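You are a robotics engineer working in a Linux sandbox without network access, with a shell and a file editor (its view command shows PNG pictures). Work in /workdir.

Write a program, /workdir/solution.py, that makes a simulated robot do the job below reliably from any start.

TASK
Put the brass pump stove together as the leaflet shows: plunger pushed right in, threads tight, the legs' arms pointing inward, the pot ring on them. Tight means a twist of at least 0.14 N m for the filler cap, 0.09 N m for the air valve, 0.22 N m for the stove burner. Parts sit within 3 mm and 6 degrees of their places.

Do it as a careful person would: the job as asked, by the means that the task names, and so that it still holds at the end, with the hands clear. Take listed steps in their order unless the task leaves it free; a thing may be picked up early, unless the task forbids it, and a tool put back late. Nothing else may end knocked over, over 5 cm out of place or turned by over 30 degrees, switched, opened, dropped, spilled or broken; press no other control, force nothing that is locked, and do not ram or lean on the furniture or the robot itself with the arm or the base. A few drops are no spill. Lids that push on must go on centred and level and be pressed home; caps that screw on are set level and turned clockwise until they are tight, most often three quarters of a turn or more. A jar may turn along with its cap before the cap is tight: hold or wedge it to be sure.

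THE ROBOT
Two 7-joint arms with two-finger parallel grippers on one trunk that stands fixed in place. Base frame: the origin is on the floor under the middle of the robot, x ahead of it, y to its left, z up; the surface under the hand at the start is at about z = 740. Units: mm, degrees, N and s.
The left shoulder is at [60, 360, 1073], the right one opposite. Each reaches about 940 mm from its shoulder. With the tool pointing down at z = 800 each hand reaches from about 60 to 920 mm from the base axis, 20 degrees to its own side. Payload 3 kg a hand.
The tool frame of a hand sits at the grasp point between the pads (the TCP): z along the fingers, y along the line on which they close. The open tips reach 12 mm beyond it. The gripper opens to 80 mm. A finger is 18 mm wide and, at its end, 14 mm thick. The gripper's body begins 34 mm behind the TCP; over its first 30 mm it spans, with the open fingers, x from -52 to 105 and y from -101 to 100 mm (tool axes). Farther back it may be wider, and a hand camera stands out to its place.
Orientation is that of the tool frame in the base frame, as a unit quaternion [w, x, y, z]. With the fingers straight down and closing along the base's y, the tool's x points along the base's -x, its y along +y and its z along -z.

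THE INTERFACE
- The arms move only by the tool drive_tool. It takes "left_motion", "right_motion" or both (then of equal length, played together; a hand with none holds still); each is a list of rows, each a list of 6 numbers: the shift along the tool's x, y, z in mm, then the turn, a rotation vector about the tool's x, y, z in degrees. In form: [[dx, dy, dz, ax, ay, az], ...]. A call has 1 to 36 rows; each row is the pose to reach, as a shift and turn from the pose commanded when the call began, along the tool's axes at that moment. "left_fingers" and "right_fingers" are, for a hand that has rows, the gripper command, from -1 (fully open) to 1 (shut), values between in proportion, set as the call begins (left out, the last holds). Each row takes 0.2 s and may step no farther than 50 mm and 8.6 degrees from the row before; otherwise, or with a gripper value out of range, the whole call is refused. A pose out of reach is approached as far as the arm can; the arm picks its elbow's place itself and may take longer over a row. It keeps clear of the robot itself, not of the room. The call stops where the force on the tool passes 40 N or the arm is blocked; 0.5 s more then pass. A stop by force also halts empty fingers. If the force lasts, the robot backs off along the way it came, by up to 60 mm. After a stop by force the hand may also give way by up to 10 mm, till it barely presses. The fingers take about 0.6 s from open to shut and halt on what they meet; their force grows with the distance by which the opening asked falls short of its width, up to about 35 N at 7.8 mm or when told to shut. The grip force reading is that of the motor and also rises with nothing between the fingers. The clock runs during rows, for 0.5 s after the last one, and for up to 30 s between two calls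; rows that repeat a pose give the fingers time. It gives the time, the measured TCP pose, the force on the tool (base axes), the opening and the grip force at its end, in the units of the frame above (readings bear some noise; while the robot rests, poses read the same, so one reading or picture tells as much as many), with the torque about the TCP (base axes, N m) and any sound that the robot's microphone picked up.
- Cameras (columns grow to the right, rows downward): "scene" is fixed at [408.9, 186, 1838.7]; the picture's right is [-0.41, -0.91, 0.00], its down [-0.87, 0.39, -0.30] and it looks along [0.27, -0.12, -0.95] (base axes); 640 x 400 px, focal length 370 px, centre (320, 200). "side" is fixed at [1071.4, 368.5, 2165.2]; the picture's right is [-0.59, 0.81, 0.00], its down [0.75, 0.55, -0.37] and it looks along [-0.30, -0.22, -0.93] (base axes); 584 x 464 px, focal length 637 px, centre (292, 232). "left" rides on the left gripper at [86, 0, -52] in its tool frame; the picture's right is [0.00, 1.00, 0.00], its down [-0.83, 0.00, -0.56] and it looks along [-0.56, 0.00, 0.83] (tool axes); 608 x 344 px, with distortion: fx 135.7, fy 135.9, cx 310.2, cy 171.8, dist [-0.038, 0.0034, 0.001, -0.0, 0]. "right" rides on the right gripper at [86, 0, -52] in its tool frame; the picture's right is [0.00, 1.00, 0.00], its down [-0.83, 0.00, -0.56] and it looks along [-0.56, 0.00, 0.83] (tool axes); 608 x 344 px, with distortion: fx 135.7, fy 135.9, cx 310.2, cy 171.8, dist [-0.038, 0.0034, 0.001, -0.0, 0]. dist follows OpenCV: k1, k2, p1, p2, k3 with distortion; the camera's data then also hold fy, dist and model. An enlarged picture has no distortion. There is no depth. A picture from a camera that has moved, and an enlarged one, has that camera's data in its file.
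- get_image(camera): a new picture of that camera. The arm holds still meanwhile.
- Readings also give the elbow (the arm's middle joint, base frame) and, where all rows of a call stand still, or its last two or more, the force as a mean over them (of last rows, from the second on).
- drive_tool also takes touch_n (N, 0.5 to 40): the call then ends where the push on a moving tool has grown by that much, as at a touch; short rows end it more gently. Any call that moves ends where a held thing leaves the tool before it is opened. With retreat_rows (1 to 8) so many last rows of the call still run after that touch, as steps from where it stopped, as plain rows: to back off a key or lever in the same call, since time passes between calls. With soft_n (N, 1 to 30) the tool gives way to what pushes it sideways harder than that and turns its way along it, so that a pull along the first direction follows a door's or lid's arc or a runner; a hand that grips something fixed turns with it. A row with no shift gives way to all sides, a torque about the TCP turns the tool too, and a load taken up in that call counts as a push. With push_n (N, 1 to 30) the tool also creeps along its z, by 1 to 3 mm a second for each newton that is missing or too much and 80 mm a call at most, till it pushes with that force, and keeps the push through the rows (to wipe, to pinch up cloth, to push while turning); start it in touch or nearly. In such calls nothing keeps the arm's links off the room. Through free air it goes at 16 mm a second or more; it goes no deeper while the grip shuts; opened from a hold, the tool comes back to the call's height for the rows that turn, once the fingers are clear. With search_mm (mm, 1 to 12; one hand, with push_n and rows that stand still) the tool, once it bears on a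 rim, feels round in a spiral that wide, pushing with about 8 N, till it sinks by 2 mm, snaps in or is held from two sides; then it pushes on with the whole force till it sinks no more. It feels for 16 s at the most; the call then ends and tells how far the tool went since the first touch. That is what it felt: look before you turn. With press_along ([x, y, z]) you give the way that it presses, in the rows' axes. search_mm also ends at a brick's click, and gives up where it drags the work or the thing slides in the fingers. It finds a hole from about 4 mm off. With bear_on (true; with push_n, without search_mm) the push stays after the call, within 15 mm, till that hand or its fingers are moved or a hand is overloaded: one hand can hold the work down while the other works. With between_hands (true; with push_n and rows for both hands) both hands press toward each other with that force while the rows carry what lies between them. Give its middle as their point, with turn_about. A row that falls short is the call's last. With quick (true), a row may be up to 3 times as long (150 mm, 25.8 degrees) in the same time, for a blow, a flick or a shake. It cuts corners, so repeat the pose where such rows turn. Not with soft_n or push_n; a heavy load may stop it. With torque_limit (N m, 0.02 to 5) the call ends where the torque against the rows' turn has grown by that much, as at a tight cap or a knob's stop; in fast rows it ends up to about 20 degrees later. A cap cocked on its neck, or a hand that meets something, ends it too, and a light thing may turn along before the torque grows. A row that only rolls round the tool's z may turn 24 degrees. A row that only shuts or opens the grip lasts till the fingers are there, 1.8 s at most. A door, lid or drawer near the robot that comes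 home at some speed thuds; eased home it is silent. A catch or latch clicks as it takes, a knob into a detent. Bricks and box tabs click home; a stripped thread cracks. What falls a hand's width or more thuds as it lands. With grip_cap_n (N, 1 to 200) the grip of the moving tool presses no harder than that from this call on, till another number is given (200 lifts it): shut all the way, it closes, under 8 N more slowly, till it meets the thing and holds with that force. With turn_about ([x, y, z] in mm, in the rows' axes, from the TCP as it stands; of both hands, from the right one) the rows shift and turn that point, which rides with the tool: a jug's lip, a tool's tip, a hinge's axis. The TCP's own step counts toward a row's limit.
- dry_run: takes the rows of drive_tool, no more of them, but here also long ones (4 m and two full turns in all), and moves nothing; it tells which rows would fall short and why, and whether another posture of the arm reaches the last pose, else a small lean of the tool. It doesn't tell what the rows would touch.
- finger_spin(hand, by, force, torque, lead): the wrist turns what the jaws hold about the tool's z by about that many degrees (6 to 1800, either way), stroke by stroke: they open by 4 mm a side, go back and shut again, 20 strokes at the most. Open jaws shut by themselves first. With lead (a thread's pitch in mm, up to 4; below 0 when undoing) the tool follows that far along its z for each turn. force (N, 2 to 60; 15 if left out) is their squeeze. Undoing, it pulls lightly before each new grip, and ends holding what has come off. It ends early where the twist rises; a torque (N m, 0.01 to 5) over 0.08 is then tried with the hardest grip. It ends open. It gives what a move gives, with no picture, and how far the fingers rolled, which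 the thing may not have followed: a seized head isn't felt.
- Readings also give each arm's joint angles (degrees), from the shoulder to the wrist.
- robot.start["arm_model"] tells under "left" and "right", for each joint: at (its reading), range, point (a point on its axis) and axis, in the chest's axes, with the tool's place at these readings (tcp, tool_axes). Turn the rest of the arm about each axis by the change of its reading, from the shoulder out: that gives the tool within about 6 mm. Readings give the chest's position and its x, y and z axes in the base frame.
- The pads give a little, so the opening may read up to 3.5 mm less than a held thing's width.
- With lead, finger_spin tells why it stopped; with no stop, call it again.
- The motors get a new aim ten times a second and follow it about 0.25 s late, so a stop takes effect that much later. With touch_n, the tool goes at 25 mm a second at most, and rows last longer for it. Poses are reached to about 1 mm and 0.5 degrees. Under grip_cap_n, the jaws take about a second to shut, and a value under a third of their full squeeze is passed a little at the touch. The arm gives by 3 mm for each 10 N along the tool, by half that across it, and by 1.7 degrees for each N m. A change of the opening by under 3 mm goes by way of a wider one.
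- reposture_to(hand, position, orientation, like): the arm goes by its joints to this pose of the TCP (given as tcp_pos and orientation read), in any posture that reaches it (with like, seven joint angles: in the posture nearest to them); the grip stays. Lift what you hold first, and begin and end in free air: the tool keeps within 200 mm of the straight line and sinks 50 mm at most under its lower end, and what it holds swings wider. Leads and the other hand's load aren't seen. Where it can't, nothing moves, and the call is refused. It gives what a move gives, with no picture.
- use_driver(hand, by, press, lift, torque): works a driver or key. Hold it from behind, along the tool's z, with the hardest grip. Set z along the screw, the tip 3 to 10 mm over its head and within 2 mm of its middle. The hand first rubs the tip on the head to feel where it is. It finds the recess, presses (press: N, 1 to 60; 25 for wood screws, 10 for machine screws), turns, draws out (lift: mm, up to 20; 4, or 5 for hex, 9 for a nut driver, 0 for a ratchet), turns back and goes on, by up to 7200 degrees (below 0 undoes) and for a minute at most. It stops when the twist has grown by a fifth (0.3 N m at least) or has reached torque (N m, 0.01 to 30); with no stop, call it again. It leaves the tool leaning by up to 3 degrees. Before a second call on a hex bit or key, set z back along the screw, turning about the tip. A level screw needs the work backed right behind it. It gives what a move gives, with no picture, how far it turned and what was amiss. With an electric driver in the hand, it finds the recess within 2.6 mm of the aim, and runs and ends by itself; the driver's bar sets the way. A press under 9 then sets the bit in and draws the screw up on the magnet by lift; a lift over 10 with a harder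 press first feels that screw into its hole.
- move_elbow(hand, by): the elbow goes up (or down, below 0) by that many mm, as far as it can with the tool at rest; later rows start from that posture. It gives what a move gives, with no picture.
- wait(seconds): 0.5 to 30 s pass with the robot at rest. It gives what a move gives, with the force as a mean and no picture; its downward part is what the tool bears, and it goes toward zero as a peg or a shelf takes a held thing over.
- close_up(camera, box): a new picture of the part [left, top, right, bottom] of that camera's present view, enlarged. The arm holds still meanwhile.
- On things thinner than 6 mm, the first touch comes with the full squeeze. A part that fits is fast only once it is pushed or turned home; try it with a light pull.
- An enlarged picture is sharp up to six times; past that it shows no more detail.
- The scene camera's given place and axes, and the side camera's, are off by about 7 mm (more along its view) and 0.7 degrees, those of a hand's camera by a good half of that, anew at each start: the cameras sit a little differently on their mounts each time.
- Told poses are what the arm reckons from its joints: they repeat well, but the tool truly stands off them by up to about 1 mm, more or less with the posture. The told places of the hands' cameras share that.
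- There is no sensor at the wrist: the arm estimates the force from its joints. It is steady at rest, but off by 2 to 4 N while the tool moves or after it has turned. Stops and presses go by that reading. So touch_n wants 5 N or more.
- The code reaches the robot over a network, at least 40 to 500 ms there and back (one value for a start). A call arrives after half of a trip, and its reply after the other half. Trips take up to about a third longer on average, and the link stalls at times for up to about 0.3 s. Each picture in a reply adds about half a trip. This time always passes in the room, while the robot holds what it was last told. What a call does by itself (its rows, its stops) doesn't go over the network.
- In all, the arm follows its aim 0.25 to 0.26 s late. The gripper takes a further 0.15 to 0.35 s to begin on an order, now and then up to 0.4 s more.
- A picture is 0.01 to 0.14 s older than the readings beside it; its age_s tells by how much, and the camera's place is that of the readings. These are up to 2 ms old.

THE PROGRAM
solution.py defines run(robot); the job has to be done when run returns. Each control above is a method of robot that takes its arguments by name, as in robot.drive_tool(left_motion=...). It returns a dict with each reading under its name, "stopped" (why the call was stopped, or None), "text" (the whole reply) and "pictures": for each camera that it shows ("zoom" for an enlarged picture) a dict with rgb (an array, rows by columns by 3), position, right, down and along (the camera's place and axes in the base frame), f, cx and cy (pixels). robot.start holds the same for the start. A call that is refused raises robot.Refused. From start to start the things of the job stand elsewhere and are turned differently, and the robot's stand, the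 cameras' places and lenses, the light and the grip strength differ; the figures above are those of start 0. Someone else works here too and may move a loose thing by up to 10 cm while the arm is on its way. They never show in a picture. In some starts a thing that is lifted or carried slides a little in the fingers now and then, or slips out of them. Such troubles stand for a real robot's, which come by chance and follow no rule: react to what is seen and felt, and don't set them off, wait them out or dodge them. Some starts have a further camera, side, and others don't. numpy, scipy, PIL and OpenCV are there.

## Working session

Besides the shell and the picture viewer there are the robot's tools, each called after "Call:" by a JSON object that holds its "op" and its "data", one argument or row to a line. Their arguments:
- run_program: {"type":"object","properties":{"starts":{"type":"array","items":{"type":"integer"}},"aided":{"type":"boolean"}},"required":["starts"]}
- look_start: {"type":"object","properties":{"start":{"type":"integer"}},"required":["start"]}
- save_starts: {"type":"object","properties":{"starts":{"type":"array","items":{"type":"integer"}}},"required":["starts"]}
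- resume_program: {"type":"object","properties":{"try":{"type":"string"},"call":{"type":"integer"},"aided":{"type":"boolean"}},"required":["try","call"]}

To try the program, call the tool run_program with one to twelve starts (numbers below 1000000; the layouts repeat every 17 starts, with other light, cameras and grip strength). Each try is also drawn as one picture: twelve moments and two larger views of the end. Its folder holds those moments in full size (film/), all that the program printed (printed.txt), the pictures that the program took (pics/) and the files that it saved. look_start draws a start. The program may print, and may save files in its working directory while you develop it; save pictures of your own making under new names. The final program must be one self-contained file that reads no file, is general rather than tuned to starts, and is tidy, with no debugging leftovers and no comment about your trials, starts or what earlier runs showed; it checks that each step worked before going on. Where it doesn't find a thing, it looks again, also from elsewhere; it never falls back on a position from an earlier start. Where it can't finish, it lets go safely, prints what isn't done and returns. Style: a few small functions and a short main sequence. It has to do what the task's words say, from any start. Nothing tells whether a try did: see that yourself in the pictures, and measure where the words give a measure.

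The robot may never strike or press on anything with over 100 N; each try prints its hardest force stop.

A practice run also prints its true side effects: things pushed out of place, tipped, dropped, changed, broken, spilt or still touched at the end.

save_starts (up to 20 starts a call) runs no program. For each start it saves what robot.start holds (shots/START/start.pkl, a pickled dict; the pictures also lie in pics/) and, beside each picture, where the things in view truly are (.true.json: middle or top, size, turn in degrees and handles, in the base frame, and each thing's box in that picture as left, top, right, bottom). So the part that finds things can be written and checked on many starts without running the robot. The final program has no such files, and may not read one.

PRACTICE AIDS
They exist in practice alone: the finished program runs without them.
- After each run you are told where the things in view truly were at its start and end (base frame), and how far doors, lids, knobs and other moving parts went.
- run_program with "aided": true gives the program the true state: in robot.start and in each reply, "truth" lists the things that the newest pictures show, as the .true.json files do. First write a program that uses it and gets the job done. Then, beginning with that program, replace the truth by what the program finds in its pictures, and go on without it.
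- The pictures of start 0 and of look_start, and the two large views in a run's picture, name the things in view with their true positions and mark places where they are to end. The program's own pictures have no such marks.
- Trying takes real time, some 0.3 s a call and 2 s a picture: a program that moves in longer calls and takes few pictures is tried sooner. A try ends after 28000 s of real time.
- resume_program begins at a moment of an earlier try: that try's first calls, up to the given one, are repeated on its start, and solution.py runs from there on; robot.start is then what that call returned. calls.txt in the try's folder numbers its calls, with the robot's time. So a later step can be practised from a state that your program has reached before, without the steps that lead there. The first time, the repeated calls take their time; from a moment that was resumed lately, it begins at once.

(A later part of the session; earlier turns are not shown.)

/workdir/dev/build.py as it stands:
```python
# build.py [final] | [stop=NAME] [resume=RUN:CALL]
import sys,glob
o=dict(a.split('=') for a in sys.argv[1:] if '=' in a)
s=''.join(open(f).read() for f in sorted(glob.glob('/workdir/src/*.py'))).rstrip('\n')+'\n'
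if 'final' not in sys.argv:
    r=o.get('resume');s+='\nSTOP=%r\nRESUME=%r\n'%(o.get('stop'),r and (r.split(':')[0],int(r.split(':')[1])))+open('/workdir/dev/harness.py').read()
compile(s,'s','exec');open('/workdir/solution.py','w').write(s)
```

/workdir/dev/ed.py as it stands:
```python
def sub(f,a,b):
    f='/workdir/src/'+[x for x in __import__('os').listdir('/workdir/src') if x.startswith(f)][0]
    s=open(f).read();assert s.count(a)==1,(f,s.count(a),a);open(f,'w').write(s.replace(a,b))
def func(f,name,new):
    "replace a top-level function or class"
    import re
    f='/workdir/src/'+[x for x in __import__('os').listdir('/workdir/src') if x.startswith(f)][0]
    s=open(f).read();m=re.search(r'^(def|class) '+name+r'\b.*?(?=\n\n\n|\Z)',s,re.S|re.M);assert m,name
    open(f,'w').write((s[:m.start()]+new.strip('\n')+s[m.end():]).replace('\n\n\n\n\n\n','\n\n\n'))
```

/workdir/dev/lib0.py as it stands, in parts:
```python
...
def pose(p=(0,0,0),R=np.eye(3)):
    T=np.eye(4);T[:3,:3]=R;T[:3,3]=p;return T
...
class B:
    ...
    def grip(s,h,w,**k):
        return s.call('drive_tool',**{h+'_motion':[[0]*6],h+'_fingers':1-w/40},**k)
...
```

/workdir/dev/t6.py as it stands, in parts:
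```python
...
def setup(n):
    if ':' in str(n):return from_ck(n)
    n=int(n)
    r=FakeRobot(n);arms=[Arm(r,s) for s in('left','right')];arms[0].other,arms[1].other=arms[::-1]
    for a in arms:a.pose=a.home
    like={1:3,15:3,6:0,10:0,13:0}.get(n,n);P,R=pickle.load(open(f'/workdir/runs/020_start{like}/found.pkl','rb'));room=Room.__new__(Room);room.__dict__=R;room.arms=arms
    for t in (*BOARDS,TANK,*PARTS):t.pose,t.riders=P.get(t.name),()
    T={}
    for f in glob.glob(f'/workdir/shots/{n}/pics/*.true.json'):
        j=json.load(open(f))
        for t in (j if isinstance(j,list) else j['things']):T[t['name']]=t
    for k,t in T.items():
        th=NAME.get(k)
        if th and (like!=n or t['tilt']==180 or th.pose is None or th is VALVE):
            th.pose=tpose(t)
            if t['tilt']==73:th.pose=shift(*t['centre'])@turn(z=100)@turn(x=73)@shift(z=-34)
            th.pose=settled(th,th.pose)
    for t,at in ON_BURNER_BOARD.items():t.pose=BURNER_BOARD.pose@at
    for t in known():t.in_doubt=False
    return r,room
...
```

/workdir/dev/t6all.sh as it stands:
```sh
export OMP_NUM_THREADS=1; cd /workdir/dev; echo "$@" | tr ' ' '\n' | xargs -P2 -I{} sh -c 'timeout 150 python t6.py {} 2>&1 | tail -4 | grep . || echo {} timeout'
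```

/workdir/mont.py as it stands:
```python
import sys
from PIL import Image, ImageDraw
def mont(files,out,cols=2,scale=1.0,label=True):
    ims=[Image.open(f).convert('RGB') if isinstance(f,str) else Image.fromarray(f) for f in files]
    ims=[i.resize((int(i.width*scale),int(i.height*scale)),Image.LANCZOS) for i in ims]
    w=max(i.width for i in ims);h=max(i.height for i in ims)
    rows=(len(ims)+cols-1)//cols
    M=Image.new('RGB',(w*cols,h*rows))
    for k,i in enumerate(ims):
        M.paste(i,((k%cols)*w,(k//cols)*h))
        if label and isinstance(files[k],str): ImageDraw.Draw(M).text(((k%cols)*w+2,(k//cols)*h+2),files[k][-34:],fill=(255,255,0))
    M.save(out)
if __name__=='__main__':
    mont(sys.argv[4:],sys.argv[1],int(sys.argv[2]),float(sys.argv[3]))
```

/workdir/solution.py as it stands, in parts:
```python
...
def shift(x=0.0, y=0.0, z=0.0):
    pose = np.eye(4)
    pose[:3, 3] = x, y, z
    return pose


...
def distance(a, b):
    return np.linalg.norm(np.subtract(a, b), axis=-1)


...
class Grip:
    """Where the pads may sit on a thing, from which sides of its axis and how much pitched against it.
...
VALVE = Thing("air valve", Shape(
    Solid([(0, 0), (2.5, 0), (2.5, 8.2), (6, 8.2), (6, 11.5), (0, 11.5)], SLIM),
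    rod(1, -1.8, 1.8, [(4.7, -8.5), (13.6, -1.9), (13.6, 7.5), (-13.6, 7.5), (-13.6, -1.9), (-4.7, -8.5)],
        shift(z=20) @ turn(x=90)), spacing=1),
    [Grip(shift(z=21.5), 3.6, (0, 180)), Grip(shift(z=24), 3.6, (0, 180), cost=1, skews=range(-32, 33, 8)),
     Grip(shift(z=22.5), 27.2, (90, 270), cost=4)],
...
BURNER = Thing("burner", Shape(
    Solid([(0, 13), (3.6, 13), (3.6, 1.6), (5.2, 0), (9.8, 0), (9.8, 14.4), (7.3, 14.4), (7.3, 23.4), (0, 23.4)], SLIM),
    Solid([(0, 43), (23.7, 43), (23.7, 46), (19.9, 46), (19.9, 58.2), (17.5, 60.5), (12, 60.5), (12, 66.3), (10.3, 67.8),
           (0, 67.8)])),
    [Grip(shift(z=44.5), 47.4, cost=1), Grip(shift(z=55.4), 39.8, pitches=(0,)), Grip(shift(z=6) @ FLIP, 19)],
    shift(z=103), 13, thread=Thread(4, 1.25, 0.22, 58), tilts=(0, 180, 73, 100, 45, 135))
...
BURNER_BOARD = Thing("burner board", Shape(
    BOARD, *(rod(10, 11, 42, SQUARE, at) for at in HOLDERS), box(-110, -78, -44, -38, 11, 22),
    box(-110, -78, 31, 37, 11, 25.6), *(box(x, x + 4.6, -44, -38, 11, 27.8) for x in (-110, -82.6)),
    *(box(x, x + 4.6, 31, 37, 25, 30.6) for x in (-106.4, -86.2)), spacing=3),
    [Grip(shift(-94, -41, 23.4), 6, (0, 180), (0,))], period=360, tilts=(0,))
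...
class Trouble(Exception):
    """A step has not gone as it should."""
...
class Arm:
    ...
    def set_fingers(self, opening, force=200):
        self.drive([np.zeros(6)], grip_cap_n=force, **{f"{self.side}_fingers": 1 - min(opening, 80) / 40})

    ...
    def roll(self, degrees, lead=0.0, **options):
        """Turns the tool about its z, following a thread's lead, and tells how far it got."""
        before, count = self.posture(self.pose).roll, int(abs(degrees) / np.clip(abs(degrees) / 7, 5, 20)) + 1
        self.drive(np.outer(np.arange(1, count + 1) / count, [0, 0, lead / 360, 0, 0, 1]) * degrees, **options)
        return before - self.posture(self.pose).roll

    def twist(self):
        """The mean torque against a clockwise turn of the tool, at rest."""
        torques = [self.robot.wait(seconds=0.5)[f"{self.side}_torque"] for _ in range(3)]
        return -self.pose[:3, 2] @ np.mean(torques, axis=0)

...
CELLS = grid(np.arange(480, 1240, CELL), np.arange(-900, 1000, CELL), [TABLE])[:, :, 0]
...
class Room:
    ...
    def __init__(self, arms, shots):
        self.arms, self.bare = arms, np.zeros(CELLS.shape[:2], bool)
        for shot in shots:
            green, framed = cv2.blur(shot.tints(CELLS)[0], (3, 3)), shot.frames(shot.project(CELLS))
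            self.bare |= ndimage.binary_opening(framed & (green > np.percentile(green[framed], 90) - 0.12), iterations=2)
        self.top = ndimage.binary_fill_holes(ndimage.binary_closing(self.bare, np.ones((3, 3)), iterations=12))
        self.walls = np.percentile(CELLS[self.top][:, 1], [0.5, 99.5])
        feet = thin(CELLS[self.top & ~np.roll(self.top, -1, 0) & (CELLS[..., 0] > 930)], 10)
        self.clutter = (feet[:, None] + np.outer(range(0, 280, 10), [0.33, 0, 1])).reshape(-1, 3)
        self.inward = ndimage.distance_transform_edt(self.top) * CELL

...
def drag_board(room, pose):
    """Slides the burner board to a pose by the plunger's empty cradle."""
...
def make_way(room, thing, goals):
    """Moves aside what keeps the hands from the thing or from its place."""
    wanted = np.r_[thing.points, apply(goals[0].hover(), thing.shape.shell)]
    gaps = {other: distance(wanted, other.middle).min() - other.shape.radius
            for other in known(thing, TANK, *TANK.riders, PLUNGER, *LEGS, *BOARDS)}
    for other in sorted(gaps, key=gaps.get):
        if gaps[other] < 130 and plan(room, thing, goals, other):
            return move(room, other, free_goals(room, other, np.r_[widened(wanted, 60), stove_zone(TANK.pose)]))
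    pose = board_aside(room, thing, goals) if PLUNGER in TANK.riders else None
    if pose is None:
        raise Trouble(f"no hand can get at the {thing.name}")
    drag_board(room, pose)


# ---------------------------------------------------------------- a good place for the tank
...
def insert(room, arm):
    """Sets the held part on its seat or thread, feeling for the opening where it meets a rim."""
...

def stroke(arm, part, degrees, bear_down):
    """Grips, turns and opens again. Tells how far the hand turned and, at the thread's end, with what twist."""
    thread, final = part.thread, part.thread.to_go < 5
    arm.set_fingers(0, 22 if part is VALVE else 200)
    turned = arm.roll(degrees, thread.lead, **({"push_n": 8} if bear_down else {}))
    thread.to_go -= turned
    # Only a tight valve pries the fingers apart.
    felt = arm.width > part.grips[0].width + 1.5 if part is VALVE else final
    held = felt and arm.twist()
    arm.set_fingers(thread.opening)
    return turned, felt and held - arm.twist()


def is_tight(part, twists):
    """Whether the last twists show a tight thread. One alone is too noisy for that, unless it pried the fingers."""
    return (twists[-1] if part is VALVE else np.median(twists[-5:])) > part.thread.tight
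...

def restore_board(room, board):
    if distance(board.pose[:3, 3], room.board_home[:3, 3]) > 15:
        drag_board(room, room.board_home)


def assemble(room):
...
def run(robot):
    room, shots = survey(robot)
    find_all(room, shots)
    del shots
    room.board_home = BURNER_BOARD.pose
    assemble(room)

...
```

```bash
cd /workdir; cat > /tmp/e.py <<'EOF'
import sys;sys.path.insert(0,'/workdir/dev')
from ed import *
sub('c','[Grip(shift(z=44.5), 47.4, cost=1), Grip(shift(z=55.4), 39.8, pitches=(0,)), ','[Grip(shift(z=55.4), 39.8, pitches=(0,)), Grip(shift(z=44.5), 47.4, cost=1), ')
func('k','stroke','''
def stroke(arm, part, degrees, bear_down):
    """Grips, turns and opens again. Tells how far the hand turned and, at the thread's end, with what twist."""
    thread, final = part.thread, part.thread.to_go < 5
    # Pushing down holds the tank; on the burner's flange it also adds to the fingers' grip.
    push = {"push_n": 18} if part is BURNER and final else {"push_n": 8} if bear_down else {}
    arm.set_fingers(0, 22 if part is VALVE else 200)
    turned = arm.roll(degrees, thread.lead, **push)
    thread.to_go -= turned
    # Only a tight valve pries the fingers apart.
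    felt = arm.width > part.grips[0].width + 1.5 if part is VALVE else final
    held = felt and arm.twist()
    arm.set_fingers(thread.opening)
    return turned, felt and held - arm.twist()
''')
sub('g','''self.arms, self.bare = arms, np.zeros(CELLS.shape[:2], bool)''','''self.arms, self.bare, self.board_home = arms, np.zeros(CELLS.shape[:2], bool), None''')
sub('j','''        raise Trouble(f"no hand can get at the {thing.name}")
    drag_board(room, pose)''','''        raise Trouble(f"no hand can get at the {thing.name}")
    if room.board_home is None:
        room.board_home = BURNER_BOARD.pose
    drag_board(room, pose)''')
func('k','restore_board','''
def restore_board(room, board):
    if room.board_home is not None and distance(board.pose[:3, 3], room.board_home[:3, 3]) > 15:
        drag_board(room, room.board_home)
''')
sub('k','''    room.board_home = BURNER_BOARD.pose
''','')
EOF
python /tmp/e.py && python dev/build.py && grep -n "^RESUME\|^STOP" solution.py; (sh dev/t6all.sh 9 11 14 15 > /tmp/t6a.txt 2>&1 &)
```

```text
1611:STOP=None
1612:RESUME=None
```

Call:
{"op": "run_program", "data": {
  "starts": [0,5,10,16],
  "aided": true
}}

```text
start 0: the program ran to its end; ended at 1238 s after 650 calls; force stops 0; side effects: none; picture: runs/027_start0/film.png
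truly, at the start (base frame, mm): brass stove tank middle [867.0, 7.0, 798.0], turned -66.0 degrees; pump plunger middle [651.0, -306.0, 773.0], turned -180.0 degrees; spirit dish middle [664.0, -95.0, 746.0], turned -141.0 degrees; flame ring middle [730.0, -300.0, 761.0], turned -90.0 degrees; flame spreader middle [740.0, -218.0, 760.0], turned 99.0 degrees; stove leg middle [824.0, -280.0, 838.0], turned 0.0 degrees; stove leg middle [824.0, -340.0, 838.0], turned 0.0 degrees; stove leg middle [824.0, -400.0, 838.0], turned 0.0 degrees; pot ring middle [810.0, 305.0, 768.0], turned -101.0 degrees; filler cap middle [689.0, 467.0, 756.0], turned -123.0 degrees; air valve middle [710.0, 51.0, 754.0], turned 109.0 degrees; stove burner middle [598.0, 10.0, 774.0], turned 166.0 degrees; burner board middle [745.0, -300.0, 761.0], turned -90.0 degrees; grate board middle [766.0, 313.0, 752.0], turned -101.0 degrees
truly, at the end (base frame, mm): brass stove tank middle [676.0, -86.0, 798.0], turned -122.0 degrees; pump plunger middle [635.0, -152.0, 775.0], turned 148.0 degrees; spirit dish middle [680.0, -81.0, 846.0], turned -157.0 degrees; flame ring middle [679.0, -81.0, 898.0], turned -62.0 degrees; flame spreader middle [679.0, -81.0, 911.0], turned 37.0 degrees; stove leg middle [709.0, -139.0, 850.0], turned -62.0 degrees; stove leg middle [714.0, -26.0, 850.0], turned 58.0 degrees; stove leg middle [614.0, -79.0, 850.0], turned 178.0 degrees; pot ring middle [679.0, -81.0, 935.0], turned -61.0 degrees; filler cap middle [653.0, -32.0, 830.0], turned 127.0 degrees; air valve middle [653.0, -32.0, 847.0], turned 28.0 degrees; stove burner middle [679.0, -81.0, 877.0], turned -48.0 degrees; burner board middle [745.0, -300.0, 761.0], turned -90.0 degrees; grate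 board middle [766.0, 313.0, 752.0], turned -101.0 degrees
Trouble: the burner is not where it was thought to be.
Trouble: the leg 1 sits 5.6 mm and 1 degrees off its place.

start 5: the program ran to its end; ended at 1053 s after 602 calls; force stops 0; side effects: none; picture: runs/027_start5/film.png
truly, at the start (base frame, mm): brass stove tank middle [866.0, -7.0, 798.0], turned -78.0 degrees; pump plunger middle [653.0, -304.0, 773.0], turned -175.0 degrees; spirit dish middle [618.0, 251.0, 753.0], turned -165.0 degrees; flame ring middle [707.0, -201.0, 761.0], turned -36.0 degrees; flame spreader middle [692.0, -62.0, 748.0], turned 132.0 degrees; stove leg middle [824.0, -265.0, 838.0], turned 5.0 degrees; stove leg middle [829.0, -325.0, 838.0], turned 5.0 degrees; stove leg middle [834.0, -385.0, 838.0], turned 5.0 degrees; pot ring middle [810.0, 280.0, 768.0], turned -90.0 degrees; filler cap middle [595.0, 373.0, 751.0], turned -52.0 degrees; air valve middle [752.0, 431.0, 754.0], turned 79.0 degrees; stove burner middle [659.0, 1.0, 760.0], turned -147.0 degrees; burner board middle [747.0, -291.0, 761.0], turned -85.0 degrees
truly, at the end (base frame, mm): brass stove tank middle [657.0, -26.0, 798.0], turned -93.0 degrees; pump plunger middle [653.0, -104.0, 775.0], turned 177.0 degrees; spirit dish middle [658.0, -21.0, 846.0], turned 124.0 degrees; flame ring middle [658.0, -20.0, 898.0], turned 21.0 degrees; flame spreader middle [658.0, -21.0, 911.0], turned 144.0 degrees; stove leg middle [713.0, -56.0, 850.0], turned -33.0 degrees; stove leg middle [661.0, 44.0, 850.0], turned 87.0 degrees; stove leg middle [600.0, -51.0, 850.0], turned -153.0 degrees; pot ring middle [657.0, -21.0, 935.0], turned -32.0 degrees; filler cap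 middle [611.0, 10.0, 830.0], turned -85.0 degrees; air valve middle [611.0, 10.0, 847.0], turned 147.0 degrees; stove burner middle [658.0, -21.0, 877.0], turned 99.0 degrees; burner board middle [747.0, -291.0, 761.0], turned -85.0 degrees; grate board middle [765.0, 280.0, 752.0], turned -90.0 degrees

start 10: the program ran to its end; ended at 956 s after 548 calls; force stops 0; side effects: none; picture: runs/027_start10/film.png
truly, at the start (base frame, mm): brass stove tank middle [776.0, 22.0, 798.0], turned -112.0 degrees; pump plunger middle [651.0, -283.0, 773.0], turned -179.0 degrees; spirit dish middle [600.0, 386.0, 746.0], turned -132.0 degrees; flame ring middle [731.0, -276.0, 761.0], turned -89.0 degrees; flame spreader middle [592.0, -333.0, 748.0], turned -77.0 degrees; stove leg middle [824.0, -254.0, 838.0], turned 1.0 degrees; stove leg middle [825.0, -314.0, 838.0], turned 1.0 degrees; stove leg middle [827.0, -374.0, 838.0], turned 1.0 degrees; pot ring middle [820.0, 323.0, 768.0], turned -94.0 degrees; filler cap middle [627.0, 492.0, 751.0], turned 72.0 degrees; air valve middle [696.0, 198.0, 754.0], turned -142.0 degrees; stove burner middle [598.0, 83.0, 774.0], turned 133.0 degrees; burner board middle [746.0, -275.0, 761.0], turned -89.0 degrees; grate board middle [775.0, 326.0, 752.0], turned -94.0 degrees
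truly, at the end (base frame, mm): brass stove tank middle [698.0, -25.0, 798.0], turned -107.0 degrees; pump plunger middle [675.0, -99.0, 775.0], turned 163.0 degrees; spirit dish middle [700.0, -19.0, 846.0], turned -165.0 degrees; flame ring middle [699.0, -19.0, 898.0], turned -60.0 degrees; flame spreader middle [700.0, -19.0, 911.0], turned 11.0 degrees; stove leg middle [745.0, -67.0, 850.0], turned -47.0 degrees; stove leg middle [719.0, 44.0, 850.0], turned 73.0 degrees; stove leg middle [636.0, -35.0, 850.0], turned -167.0 degrees; pot ring middle [700.0, -18.0, 935.0], turned -46.0 degrees; filler cap middle [661.0, 22.0, 830.0], turned 45.0 degrees; air valve middle [661.0, 22.0, 847.0], turned 148.0 degrees; stove burner middle [700.0, -19.0, 877.0], turned 129.0 degrees; burner board middle [746.0, -275.0, 761.0], turned -89.0 degrees; grate board middle [775.0, 326.0, 752.0], turned -94.0 degrees
Trouble: the leg 1 sits 2.6 mm and 1 degrees off its place.
Trouble: the leg 3 sits 2.9 mm and 2 degrees off its place.

start 16: the program ran to its end; ended at 1317 s after 657 calls; force stops 0; side effects: none; picture: runs/027_start16/film.png
truly, at the start (base frame, mm): brass stove tank middle [800.0, -11.0, 798.0], turned 20.0 degrees; pump plunger middle [664.0, -311.0, 773.0], turned 174.0 degrees; spirit dish middle [620.0, 193.0, 758.0], turned 38.0 degrees; flame ring middle [744.0, -313.0, 761.0], turned -96.0 degrees; flame spreader middle [817.0, -483.0, 748.0], turned -92.0 degrees; stove leg middle [839.0, -302.0, 838.0], turned -6.0 degrees; stove leg middle [833.0, -362.0, 838.0], turned -6.0 degrees; stove leg middle [827.0, -422.0, 838.0], turned -6.0 degrees; pot ring middle [802.0, 262.0, 768.0], turned -97.0 degrees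; filler cap middle [691.0, 440.0, 751.0], turned 48.0 degrees; air valve middle [573.0, 88.0, 754.0], turned 65.0 degrees; stove burner middle [667.0, -415.0, 786.0], turned 79.0 degrees; grate board middle [757.0, 268.0, 752.0], turned -97.0 degrees; burner board middle [758.0, -315.0, 761.0], turned -96.0 degrees
truly, at the end (base frame, mm): brass stove tank middle [658.0, -27.0, 798.0], turned -93.0 degrees; pump plunger middle [654.0, -105.0, 775.0], turned 177.0 degrees; spirit dish middle [658.0, -21.0, 846.0], turned 17.0 degrees; flame ring middle [659.0, -22.0, 898.0], turned -69.0 degrees; flame spreader middle [659.0, -22.0, 911.0], turned -140.0 degrees; stove leg middle [713.0, -57.0, 850.0], turned -33.0 degrees; stove leg middle [662.0, 44.0, 850.0], turned 87.0 degrees; stove leg middle [599.0, -52.0, 850.0], turned -153.0 degrees; pot ring middle [659.0, -23.0, 935.0], turned -34.0 degrees; filler cap middle [611.0, 8.0, 830.0], turned 130.0 degrees; air valve middle [611.0, 8.0, 847.0], turned 132.0 degrees; stove burner middle [658.0, -22.0, 877.0], turned 63.0 degrees; burner board middle [758.0, -315.0, 761.0], turned -96.0 degrees; grate board middle [760.0, 272.0, 752.0], turned -98.0 degrees
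Trouble: the burner has slipped out of the fingers.
Trouble: the leg 2 sits 5.7 mm and 1 degrees off its place.
Trouble: the pot ring has moved.
```

```bash
cd /workdir; python dev/lg.py '027_start0'; python dev/lg.py '027_start16'; cat /tmp/t6a.txt
```

```text
== 027_start0
#89 172s PLACE_TANK TANK; take burner L^0; low0.6; take dish R^0; low0.7; take tank L^24; low0.9
#142 321s CAP; take cap L^23; low4.3; seat[4.7 0.1 0.4]; togo 0 twist 0.00 [-122.0, 129.0]; togo -18 twist 0.22 [-122.0, 127.0]; togo -36 twist -0.00 [-122.0, 127.0]; togo -53 twist 0.45 [-123.0, 127.0]; togo -70 twist 0.10 [-122.0, 127.0]; togo -88 twist 0.26 [-122.0, 127.0]; seat[0.1 0.1 0.3]
#272 505s VALVE; take valve R^12; low3.1; seat[2.8 0.2 0.1]; togo 1 twist 0.00 [-122.0, 127.0, 28.0]; togo -17 twist 0.60 [-122.0, 127.0, 28.0]
  #348 check_seat valve sh 0.24/0.80 d [0 -0.1 0.5] [0 -0.4 18.] ERR[-1. -0.1 0.5] tilt 0/0 yaw0.8; seat[0.5 0.1 0.4]
#348 644s PLUNGER; take plunger R^0; low66.9
  #361 stop stopped in row 3 (right hand): it sank and bears again, or is held from two
  #361 search ['the right tool went since the first touch: [35.8, 56.6, 1.2]']; seat[0.2 0.8 1.3]
#366 685s DISH; take dish R^0; low0.5; seat[-0.2 0.7 0.3]
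#382 718s BURNER; take burner L^0
  #386 sight burner sh 0.04/0.04 d [0 0 0] [0 0 0] ERR[23.1 118.1 13.9] tilt 0/72
  #386 !! Trouble: the burner is not where it was thought to be.
  #399 inspect burner False sh 0.06/0.06/0.05 [655.1 157.1 773.9] tilt0 yaw0 d0 ERR[22.1 118.1 13.9] tilt 0/72; take burner L^48; low5.8; seat[5.5 0.4 0.2]; togo 0 twist 0.00 [-122.0, 127.0, -15.0]; togo -17 twist 0.01 [-122.0, 127.0, -32.0]; togo -34 twist 0.43 [-122.0, 127.0, -45.0]; togo -51 twist 0.25 [-122.0, 127.0, -47.0]; togo -68 twist 0.55 [-122.0, 127.0, -48.0]; seat[0.4 0.1 0.2]
#531 973s RING; take ring R^0; low0.5; seat[-0.1 0.3 0.7]
#548 1009s SPREADER; take spreader R^0; low-0.6; seat[-0.9 0.7 1.]
#564 1042s LEG 1; take leg 1 R^2
  #572 sight_load leg 1 sh 0.56/0.56 d [0.1 0 -0.3] [0.4 0.4 0.1] ERR[-2.2 0.6 -0.2] tilt 1/0 yaw0.1; low33.5
  #576 search ['the right tool went since the first touch: [-0.6, -0.7, -0.6]']
  #579 sight_load leg 1 sh 0.49/0.55 d [1.3 -2.5 0.8] [-1.8 -1. 0] ERR[-0.6 -0.1 0.4] tilt 2/2 yaw0.2; low-0.4
  #587 check_seat leg 1 sh 0.57/0.75 d [-2.4 -1.4 -2.8] [-1.2 0.9 -0.4] ERR[-1.7 -2.4 -2.9] tilt 1/2 yaw-0.2; seat[-3.1 4.6 1.4]
  #587 !! Trouble: the leg 1 sits 5.6 mm and 1 degrees off its place.
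#597 1120s LEG 2; take leg 2 R^2
  #605 sight_load leg 2 sh 0.57/0.57 d [-0.1 0.3 -0.3] [-0.4 0.1 0] ERR[-1.9 -1.2 0.3] tilt 0/0 yaw-0.3; low-0.4; seat[0 1. 0.4]
#613 1153s LEG 3; take leg 3 R^2; low0.4
  #630 check_seat leg 3 sh 0.41/0.39 d [0 0.3 0.8] [0.2 0 0] ERR[-2.3 0.5 1.5] tilt 0/1 yaw-0.5; seat[1.1 0.6 0.2]
#630 1189s POT RING; take pot ring L^0; low0.9
  #648 check_seat pot ring sh 0.36/0.34 d [-0.1 0.7 -0.5] [-0.2 0.9 0.7] ERR[0.6 -0.1 -0.5] tilt 0/0 yaw-0.5; seat[0.4 0.4 0.8]
#650 1238s END CPU181 REAL1102
== 027_start16
#89 161s PLACE_TANK TANK; take tank R^12; low0.3
#107 211s CAP; take cap L^6; take cap R^90; low4.5; seat[5. 0.5 0.5]; togo 1 twist 0.00 [-93.0, 132.0]; togo -17 twist 0.16 [-93.0, 130.0]; togo -34 twist 0.23 [-93.0, 130.0]; togo -52 twist 0.45 [-93.0, 130.0]; seat[0 0 0.4]
#232 444s VALVE; take valve R^6
  #242 sight_load valve sh 0.68/0.62 d [0.3 -0.4 -0.4] [0.5 -0.6 0] ERR[2.1 0.8 -0.7] tilt 1/0 yaw0.2; low2.0; seat[2.6 1.2 0.1]; togo 0 twist 0.00 [-93.0, 130.0, 132.0]; togo -17 twist 0.63 [-93.0, 130.0, 132.0]
  #309 check_seat valve sh 0.25/0.75 d [0.1 0 0] [0.2 0.2 18.4] ERR[0.8 0.1 0.1] tilt 0/0 yaw0.1; seat[0 0.1 0.3]
#309 595s PLUNGER; take burner R^0
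  #317 stop stopped in row 12 (right hand): the held thing left the tool; the commanded
  #317 !! Trouble: the burner has slipped out of the fingers.
  #332 inspect burner False sh 0.23/0.21/0.17 [656.3 -515.8 805.4] tilt0 yaw-45 d0 ERR[-4.7 -32.8 31.4] tilt 0/0; take plunger R^0; low-0.5; seat[0 1.2 0.6]
#369 720s DISH; take dish L^0; low0.3; seat[-0.3 0.4 0.6]
#386 758s BURNER; take burner R^0
  #395 sight_load burner sh 0.55/0.55 d [-0.2 -0.7 -0.1] [0.3 -0.7 0] ERR[1.9 -0.1 0.4] tilt 1/0; low5.0; seat[5.7 0.1 0.1]; togo 0 twist 0.00 [-93.0, 130.0, 94.0]; togo -17 twist 0.13 [-93.0, 130.0, 77.0]; togo -34 twist 0.45 [-93.0, 130.0, 65.0]; togo -51 twist 0.38 [-93.0, 130.0, 64.0]; togo -68 twist 0.06 [-93.0, 130.0, 64.0]; togo -84 twist 0.54 [-93.0, 130.0, 63.0]; seat[0.7 0.2 0.2]
#510 972s RING; take ring R^0
  #518 sight_load ring sh 0.68/0.67 d [-0.6 0.3 -0.4] [0.5 -0.8 0] ERR[2.1 0 -0.2] tilt 1/0; low-0.5; seat[0.4 0.7 0.3]
#526 1007s SPREADER; take spreader R^6
  #534 sight_load spreader sh 0.69/0.69 d [-0.3 0.5 0.2] [0.5 -0.9 0] ERR[2.1 -0.4 0.2] tilt 1/0; low-0.0; seat[-0.1 0.6 0.2]
#542 1047s LEG 1; take leg 1 R^8; low-0.8
  #558 check_seat leg 1 sh 0.55/0.56 d [0.1 0.1 0.5] [0 0 0.1] ERR[2.4 -1.7 0.2] tilt 0/2 yaw0.2; seat[-0.3 0.5 0.1]
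#558 1082s LEG 2; take leg 2 R^8; low-0.2
  #574 check_seat leg 2 sh 0.52/0.55 d [2.7 -0.1 -2.5] [0.5 -1.5 -0.4] ERR[2.2 2. -2.5] tilt 1/2 yaw0.1; seat[-2.7 5.1 1.5]
  #574 !! Trouble: the leg 2 sits 5.7 mm and 1 degrees off its place.
  #585 inspect leg 2 True sh 0.55/0.07/0.06 [663.4 59.1 845.7] tilt2 yaw87 d10 ERR[0.2 -7.1 -3.4] tilt 2/2 yaw0.1; take leg 2 R^2
  #589 sight leg 2 sh 0.55/0.52 d [0.4 0.7 0] [0 0 0.1] ERR[0.7 -6.4 -3.4] tilt 2/2 yaw0.2
  #594 sight_load leg 2 sh 0.46/0.61 d [-0.3 5.6 5.2] [3.7 0.2 -0.1] ERR[0.6 -0.6 -0.1] tilt 4/4 yaw0.1; low-0.0; seat[0 2.3 1.3]
#602 1182s LEG 3; take leg 3 R^8; low-0.4; seat[0.1 0.4 0.4]
#619 1224s POT RING; take pot ring L^0
  #625 sight pot ring sh 0.37/0.47 d [3.4 3.3 0] [0 0 -1.1] ERR[0.7 -0.4 0] tilt 0/0 yaw0.7
  #625 !! Trouble: the pot ring has moved.; take pot ring L^0
  #647 sight_load pot ring sh 0.32/0.33 d [0.4 -0.3 0.8] [-0.4 -0.5 0] ERR[0.8 0.6 0.3] tilt 1/0 yaw1.4; low1.9; seat[1.2 1.3 1.7]
#657 1317s END CPU122 REAL1083
  File "/workdir/src/k_job.py", line 173, in restore_board
    if room.board_home is not None and distance(board.pose[:3, 3], room.board_home[:3, 3]) > 15:
       ^^^^^^^^^^^^^^^
AttributeError: 'Room' object has no attribute 'board_home'
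  File "/workdir/src/k_job.py", line 173, in restore_board
    if room.board_home is not None and distance(board.pose[:3, 3], room.board_home[:3, 3]) > 15:
       ^^^^^^^^^^^^^^^
AttributeError: 'Room' object has no attribute 'board_home'
  File "/workdir/src/k_job.py", line 173, in restore_board
    if room.board_home is not None and distance(board.pose[:3, 3], room.board_home[:3, 3]) > 15:
       ^^^^^^^^^^^^^^^
AttributeError: 'Room' object has no attribute 'board_home'
  File "/workdir/src/k_job.py", line 173, in restore_board
    if room.board_home is not None and distance(board.pose[:3, 3], room.board_home[:3, 3]) > 15:
       ^^^^^^^^^^^^^^^
AttributeError: 'Room' object has no attribute 'board_home'
```

```bash
cd /workdir; sed -i 's/room.__dict__=R;/room.__dict__=dict(R,board_home=None);/' dev/t6.py; (sh dev/t6all.sh 9 11 14 15 > /tmp/t6a.txt 2>&1 &) ; python dev/lg.py '027_start5' | cut -c1-700; python dev/lg.py '027_start10' | cut -c1-700; cd runs; python ../mont.py ../v/a.png 2 1 027_start16/v0585.jpg 027_start16/v0574.jpg 027_start0/v0587.jpg 027_start0/v0648.jpg
```

```text
== 027_start5
#89 141s PLACE_TANK TANK; take burner L^49; low0.9; take spreader R^0; low-0.0; take tank L^36; low1.6; take tank L^0; low1.3
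#160 332s CAP; take cap L^0; low4.6; seat[4.3 0.1 0.5]; togo 0 twist 0.00 [-93.0, -74.0]; togo -17 twist 0.14 [-93.0, -85.0]; togo -35 twist 0.12 [-93.0, -85.0]; togo -53 twist 0.08 [-93.0, -85.0]; togo -70 twist 0.18 [-93.0, -85.0]; togo -88 twist 0.25 [-93.0, -85.0]; seat[-0.6 0.1 0.3]
#274 485s VALVE; take valve L^0; low3.8; seat[3.9 0.3 0.3]; togo -0 twist 0.00 [-93.0, -85.0, 148.0]; togo -18 twist 0.55 [-93.0, -85.0, 147.0]
  #351 check_seat valve sh 0.23/0.75 d [0 0 0.3] [-0.2 -0.1 17.3] ERR[0.3 -0.9 0.4] tilt 0/0 yaw0.4; seat[0.3 0.1 0.2]
#351 597s PLUNGER; take plunger R^0; low66.8
  #365 stop stopped in row 3 (right hand): it sank and bears again, or is held from two
  #365 search ['the right tool went since the first touch: [3.2, 66.0, -0.2]']
  #369 sight tank sh 0.52/0.52 d [-0.6 0.9 0] [0 0 0.4] ERR[0.2 2.1 0] tilt 0/0 yaw0.4; seat[0.3 0.3 0.3]
#370 638s DISH; take dish L^9
  #380 sight tank sh 0.63/0.64 d [0.9 -2.1 0] [0 0 -0.4] ERR[1. 0 0] tilt 0/0 yaw0.0; low0.7; seat[-0.3 0.9 1.2]
#387 675s BURNER; take burner L^0; low6.0; seat[5.7 0.6 0.4]; togo -0 twist 0.00 [-93.0, -85.0, 122.0]; togo -17 twist 0.04 [-93.0, -85.0, 106.0]; togo -35 twist 0.26 [-93.0, -85.0, 101.0]; togo -52 twist 0.24 [-93.0, -85.0, 100.0]; togo -70 twist 0.30 [-93.0, -85.0, 99.0]; seat[0.7 0.1 0.1]
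#498 833s RING; take ring R^0
  #507 sight_load ring sh 0.72/0.72 d [0 -0.6 0] [0.2 -0.6 0] ERR[2.2 0.3 -0.3] tilt 1/0
  #508 sight tank sh 0.68/0.68 d [0.7 0.7 0] [0 0 0.1] ERR[2. 0.1 0] tilt 0/0 yaw-0.0; low-0.3; seat[1.2 0.4 0.3]
#515 866s SPREADER; take spreader R^0; low-0.3; seat[0.1 0.1 0.2]
#532 898s LEG 1; take leg 1 R^8; low0.1; seat[-1. 0.7 0.6]
#548 928s LEG 2; take leg 2 R^8; low-0.5; seat[-0.6 1. 0.9]
#564 962s LEG 3; take leg 3 R^9; low33.6
  #577 stop stopped in row 3 (right hand): it sank and bears again, or is held from two
  #577 search ['the right tool went since the first touch: [3.8, -2.1, -34.6]']; seat[-0.5 2.1 1.6]
#582 1008s POT RING; take pot ring L^0; low0.7; seat[0.9 0.3 0.8]
#602 1053s END CPU129 REAL916
== 027_start10
#89 140s PLACE_TANK TANK; take tank L^0; low0.1
#105 176s CAP; take cap L^0
  #114 sight_load cap sh 0.61/0.64 d [-0.2 -0.6 -2.5] [0.8 1.3 0] ERR[0 -0.4 0.6] tilt 1/0; low4.3; seat[4.8 0.5 0.5]; togo 0 twist 0.00 [-105.0, 52.0]; togo -17 twist 0.35 [-105.0, 46.0]; togo -34 twist 0.20 [-105.0, 46.0]; togo -52 twist 0.22 [-105.0, 46.0]; seat[0 0.1 0.2]
#195 315s VALVE; take valve L^0; low2.8; seat[2.9 0.5 0.5]; togo 0 twist 0.00 [-106.0, 46.0, 149.0]; togo -17 twist 0.55 [-107.0, 45.0, 148.0]
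  #272 check_seat valve sh 0.30/0.76 d [-0.2 -0.2 0.4] [-0.2 -0.2 18.] ERR[0.4 -0.5 0.5] tilt 0/0 yaw-0.1; seat[0.4 0.3 0.3]
#272 441s PLUNGER; take plunger R^0; low66.9
  #286 stop stopped in row 3 (right hand): it sank and bears again, or is held from two
  #286 search ['the right tool went since the first touch: [18.6, 64.2, 0.9]']
  #290 sight tank sh 0.50/0.50 d [-0.2 1.4 0] [0 0 0] ERR[1.1 1.9 0] tilt 0/0 yaw0.2
  #291 check_seat plunger sh 0.55/0.59 d [1. -0.2 0] [0.7 0.1 -0.3] ERR[1.8 1.3 0] tilt 90/90; seat[0 0.7 0.5]
#291 483s DISH; take dish L^0
  #301 sight tank sh 0.61/0.61 d [0 -1.8 0] [0 0 -0.1] ERR[1. 0.1 0] tilt 0/0 yaw0.1; low-0.0; seat[0 0.6 0.4]
#308 518s BURNER; take burner R^0
  #317 sight_load burner sh 0.57/0.57 d [-0.1 -0.5 -0.1] [0.4 -0.3 0] ERR[1.1 2. -0.3] tilt 0/0; low4.9; seat[5.6 0.3 0.2]; togo 0 twist 0.00 [-107.0, 45.0, 162.0]; togo -17 twist 0.32 [-107.0, 45.0, 145.0]; togo -33 twist 0.33 [-107.0, 45.0, 130.0]; togo -50 twist 0.31 [-107.0, 45.0, 129.0]; seat[0.4 0.3 0.6]
#408 675s RING; take ring R^0; low0.1; seat[0.5 0.5 0.2]
#424 707s SPREADER; take spreader R^6; low-1.0; take spreader R^0; low-0.6; seat[0.5 0 0.2]
#457 770s LEG 1; take leg 1 R^8; low-0.5; seat[-0.3 2.5 1.1]
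  #473 !! Trouble: the leg 1 sits 2.6 mm and 1 degrees off its place.
#483 818s LEG 2; take leg 2 R^8
  #491 sight_load leg 2 sh 0.59/0.59 d [0.3 -0.1 -0.2] [0.5 -0.1 -0.3] ERR[1.6 1.8 0] tilt 1/0 yaw0.1; low-0.4; seat[-0.2 1. 0.5]
#499 849s LEG 3; take leg 3 R^8; low33.9
  #512 stop stopped in row 3 (right hand): it sank and bears again, or is held from two
  #512 search ['the right tool went since the first touch: [1.1, -2.6, -34.2]']; seat[-0.3 2.9 1.9]
  #517 !! Trouble: the leg 3 sits 2.9 mm and 2 degrees off its place.
#529 913s POT RING; take pot ring L^0
  #538 sight_load pot ring sh 0.36/0.36 d [-0.4 -0.1 -0.2] [-0.1 -0.4 -0.3] ERR[0.6 -0.8 -0.9] tilt 1/0 yaw-1.0; low0.9; seat[1. 0.9 0.7]
#548 955s END CPU94 REAL816
```

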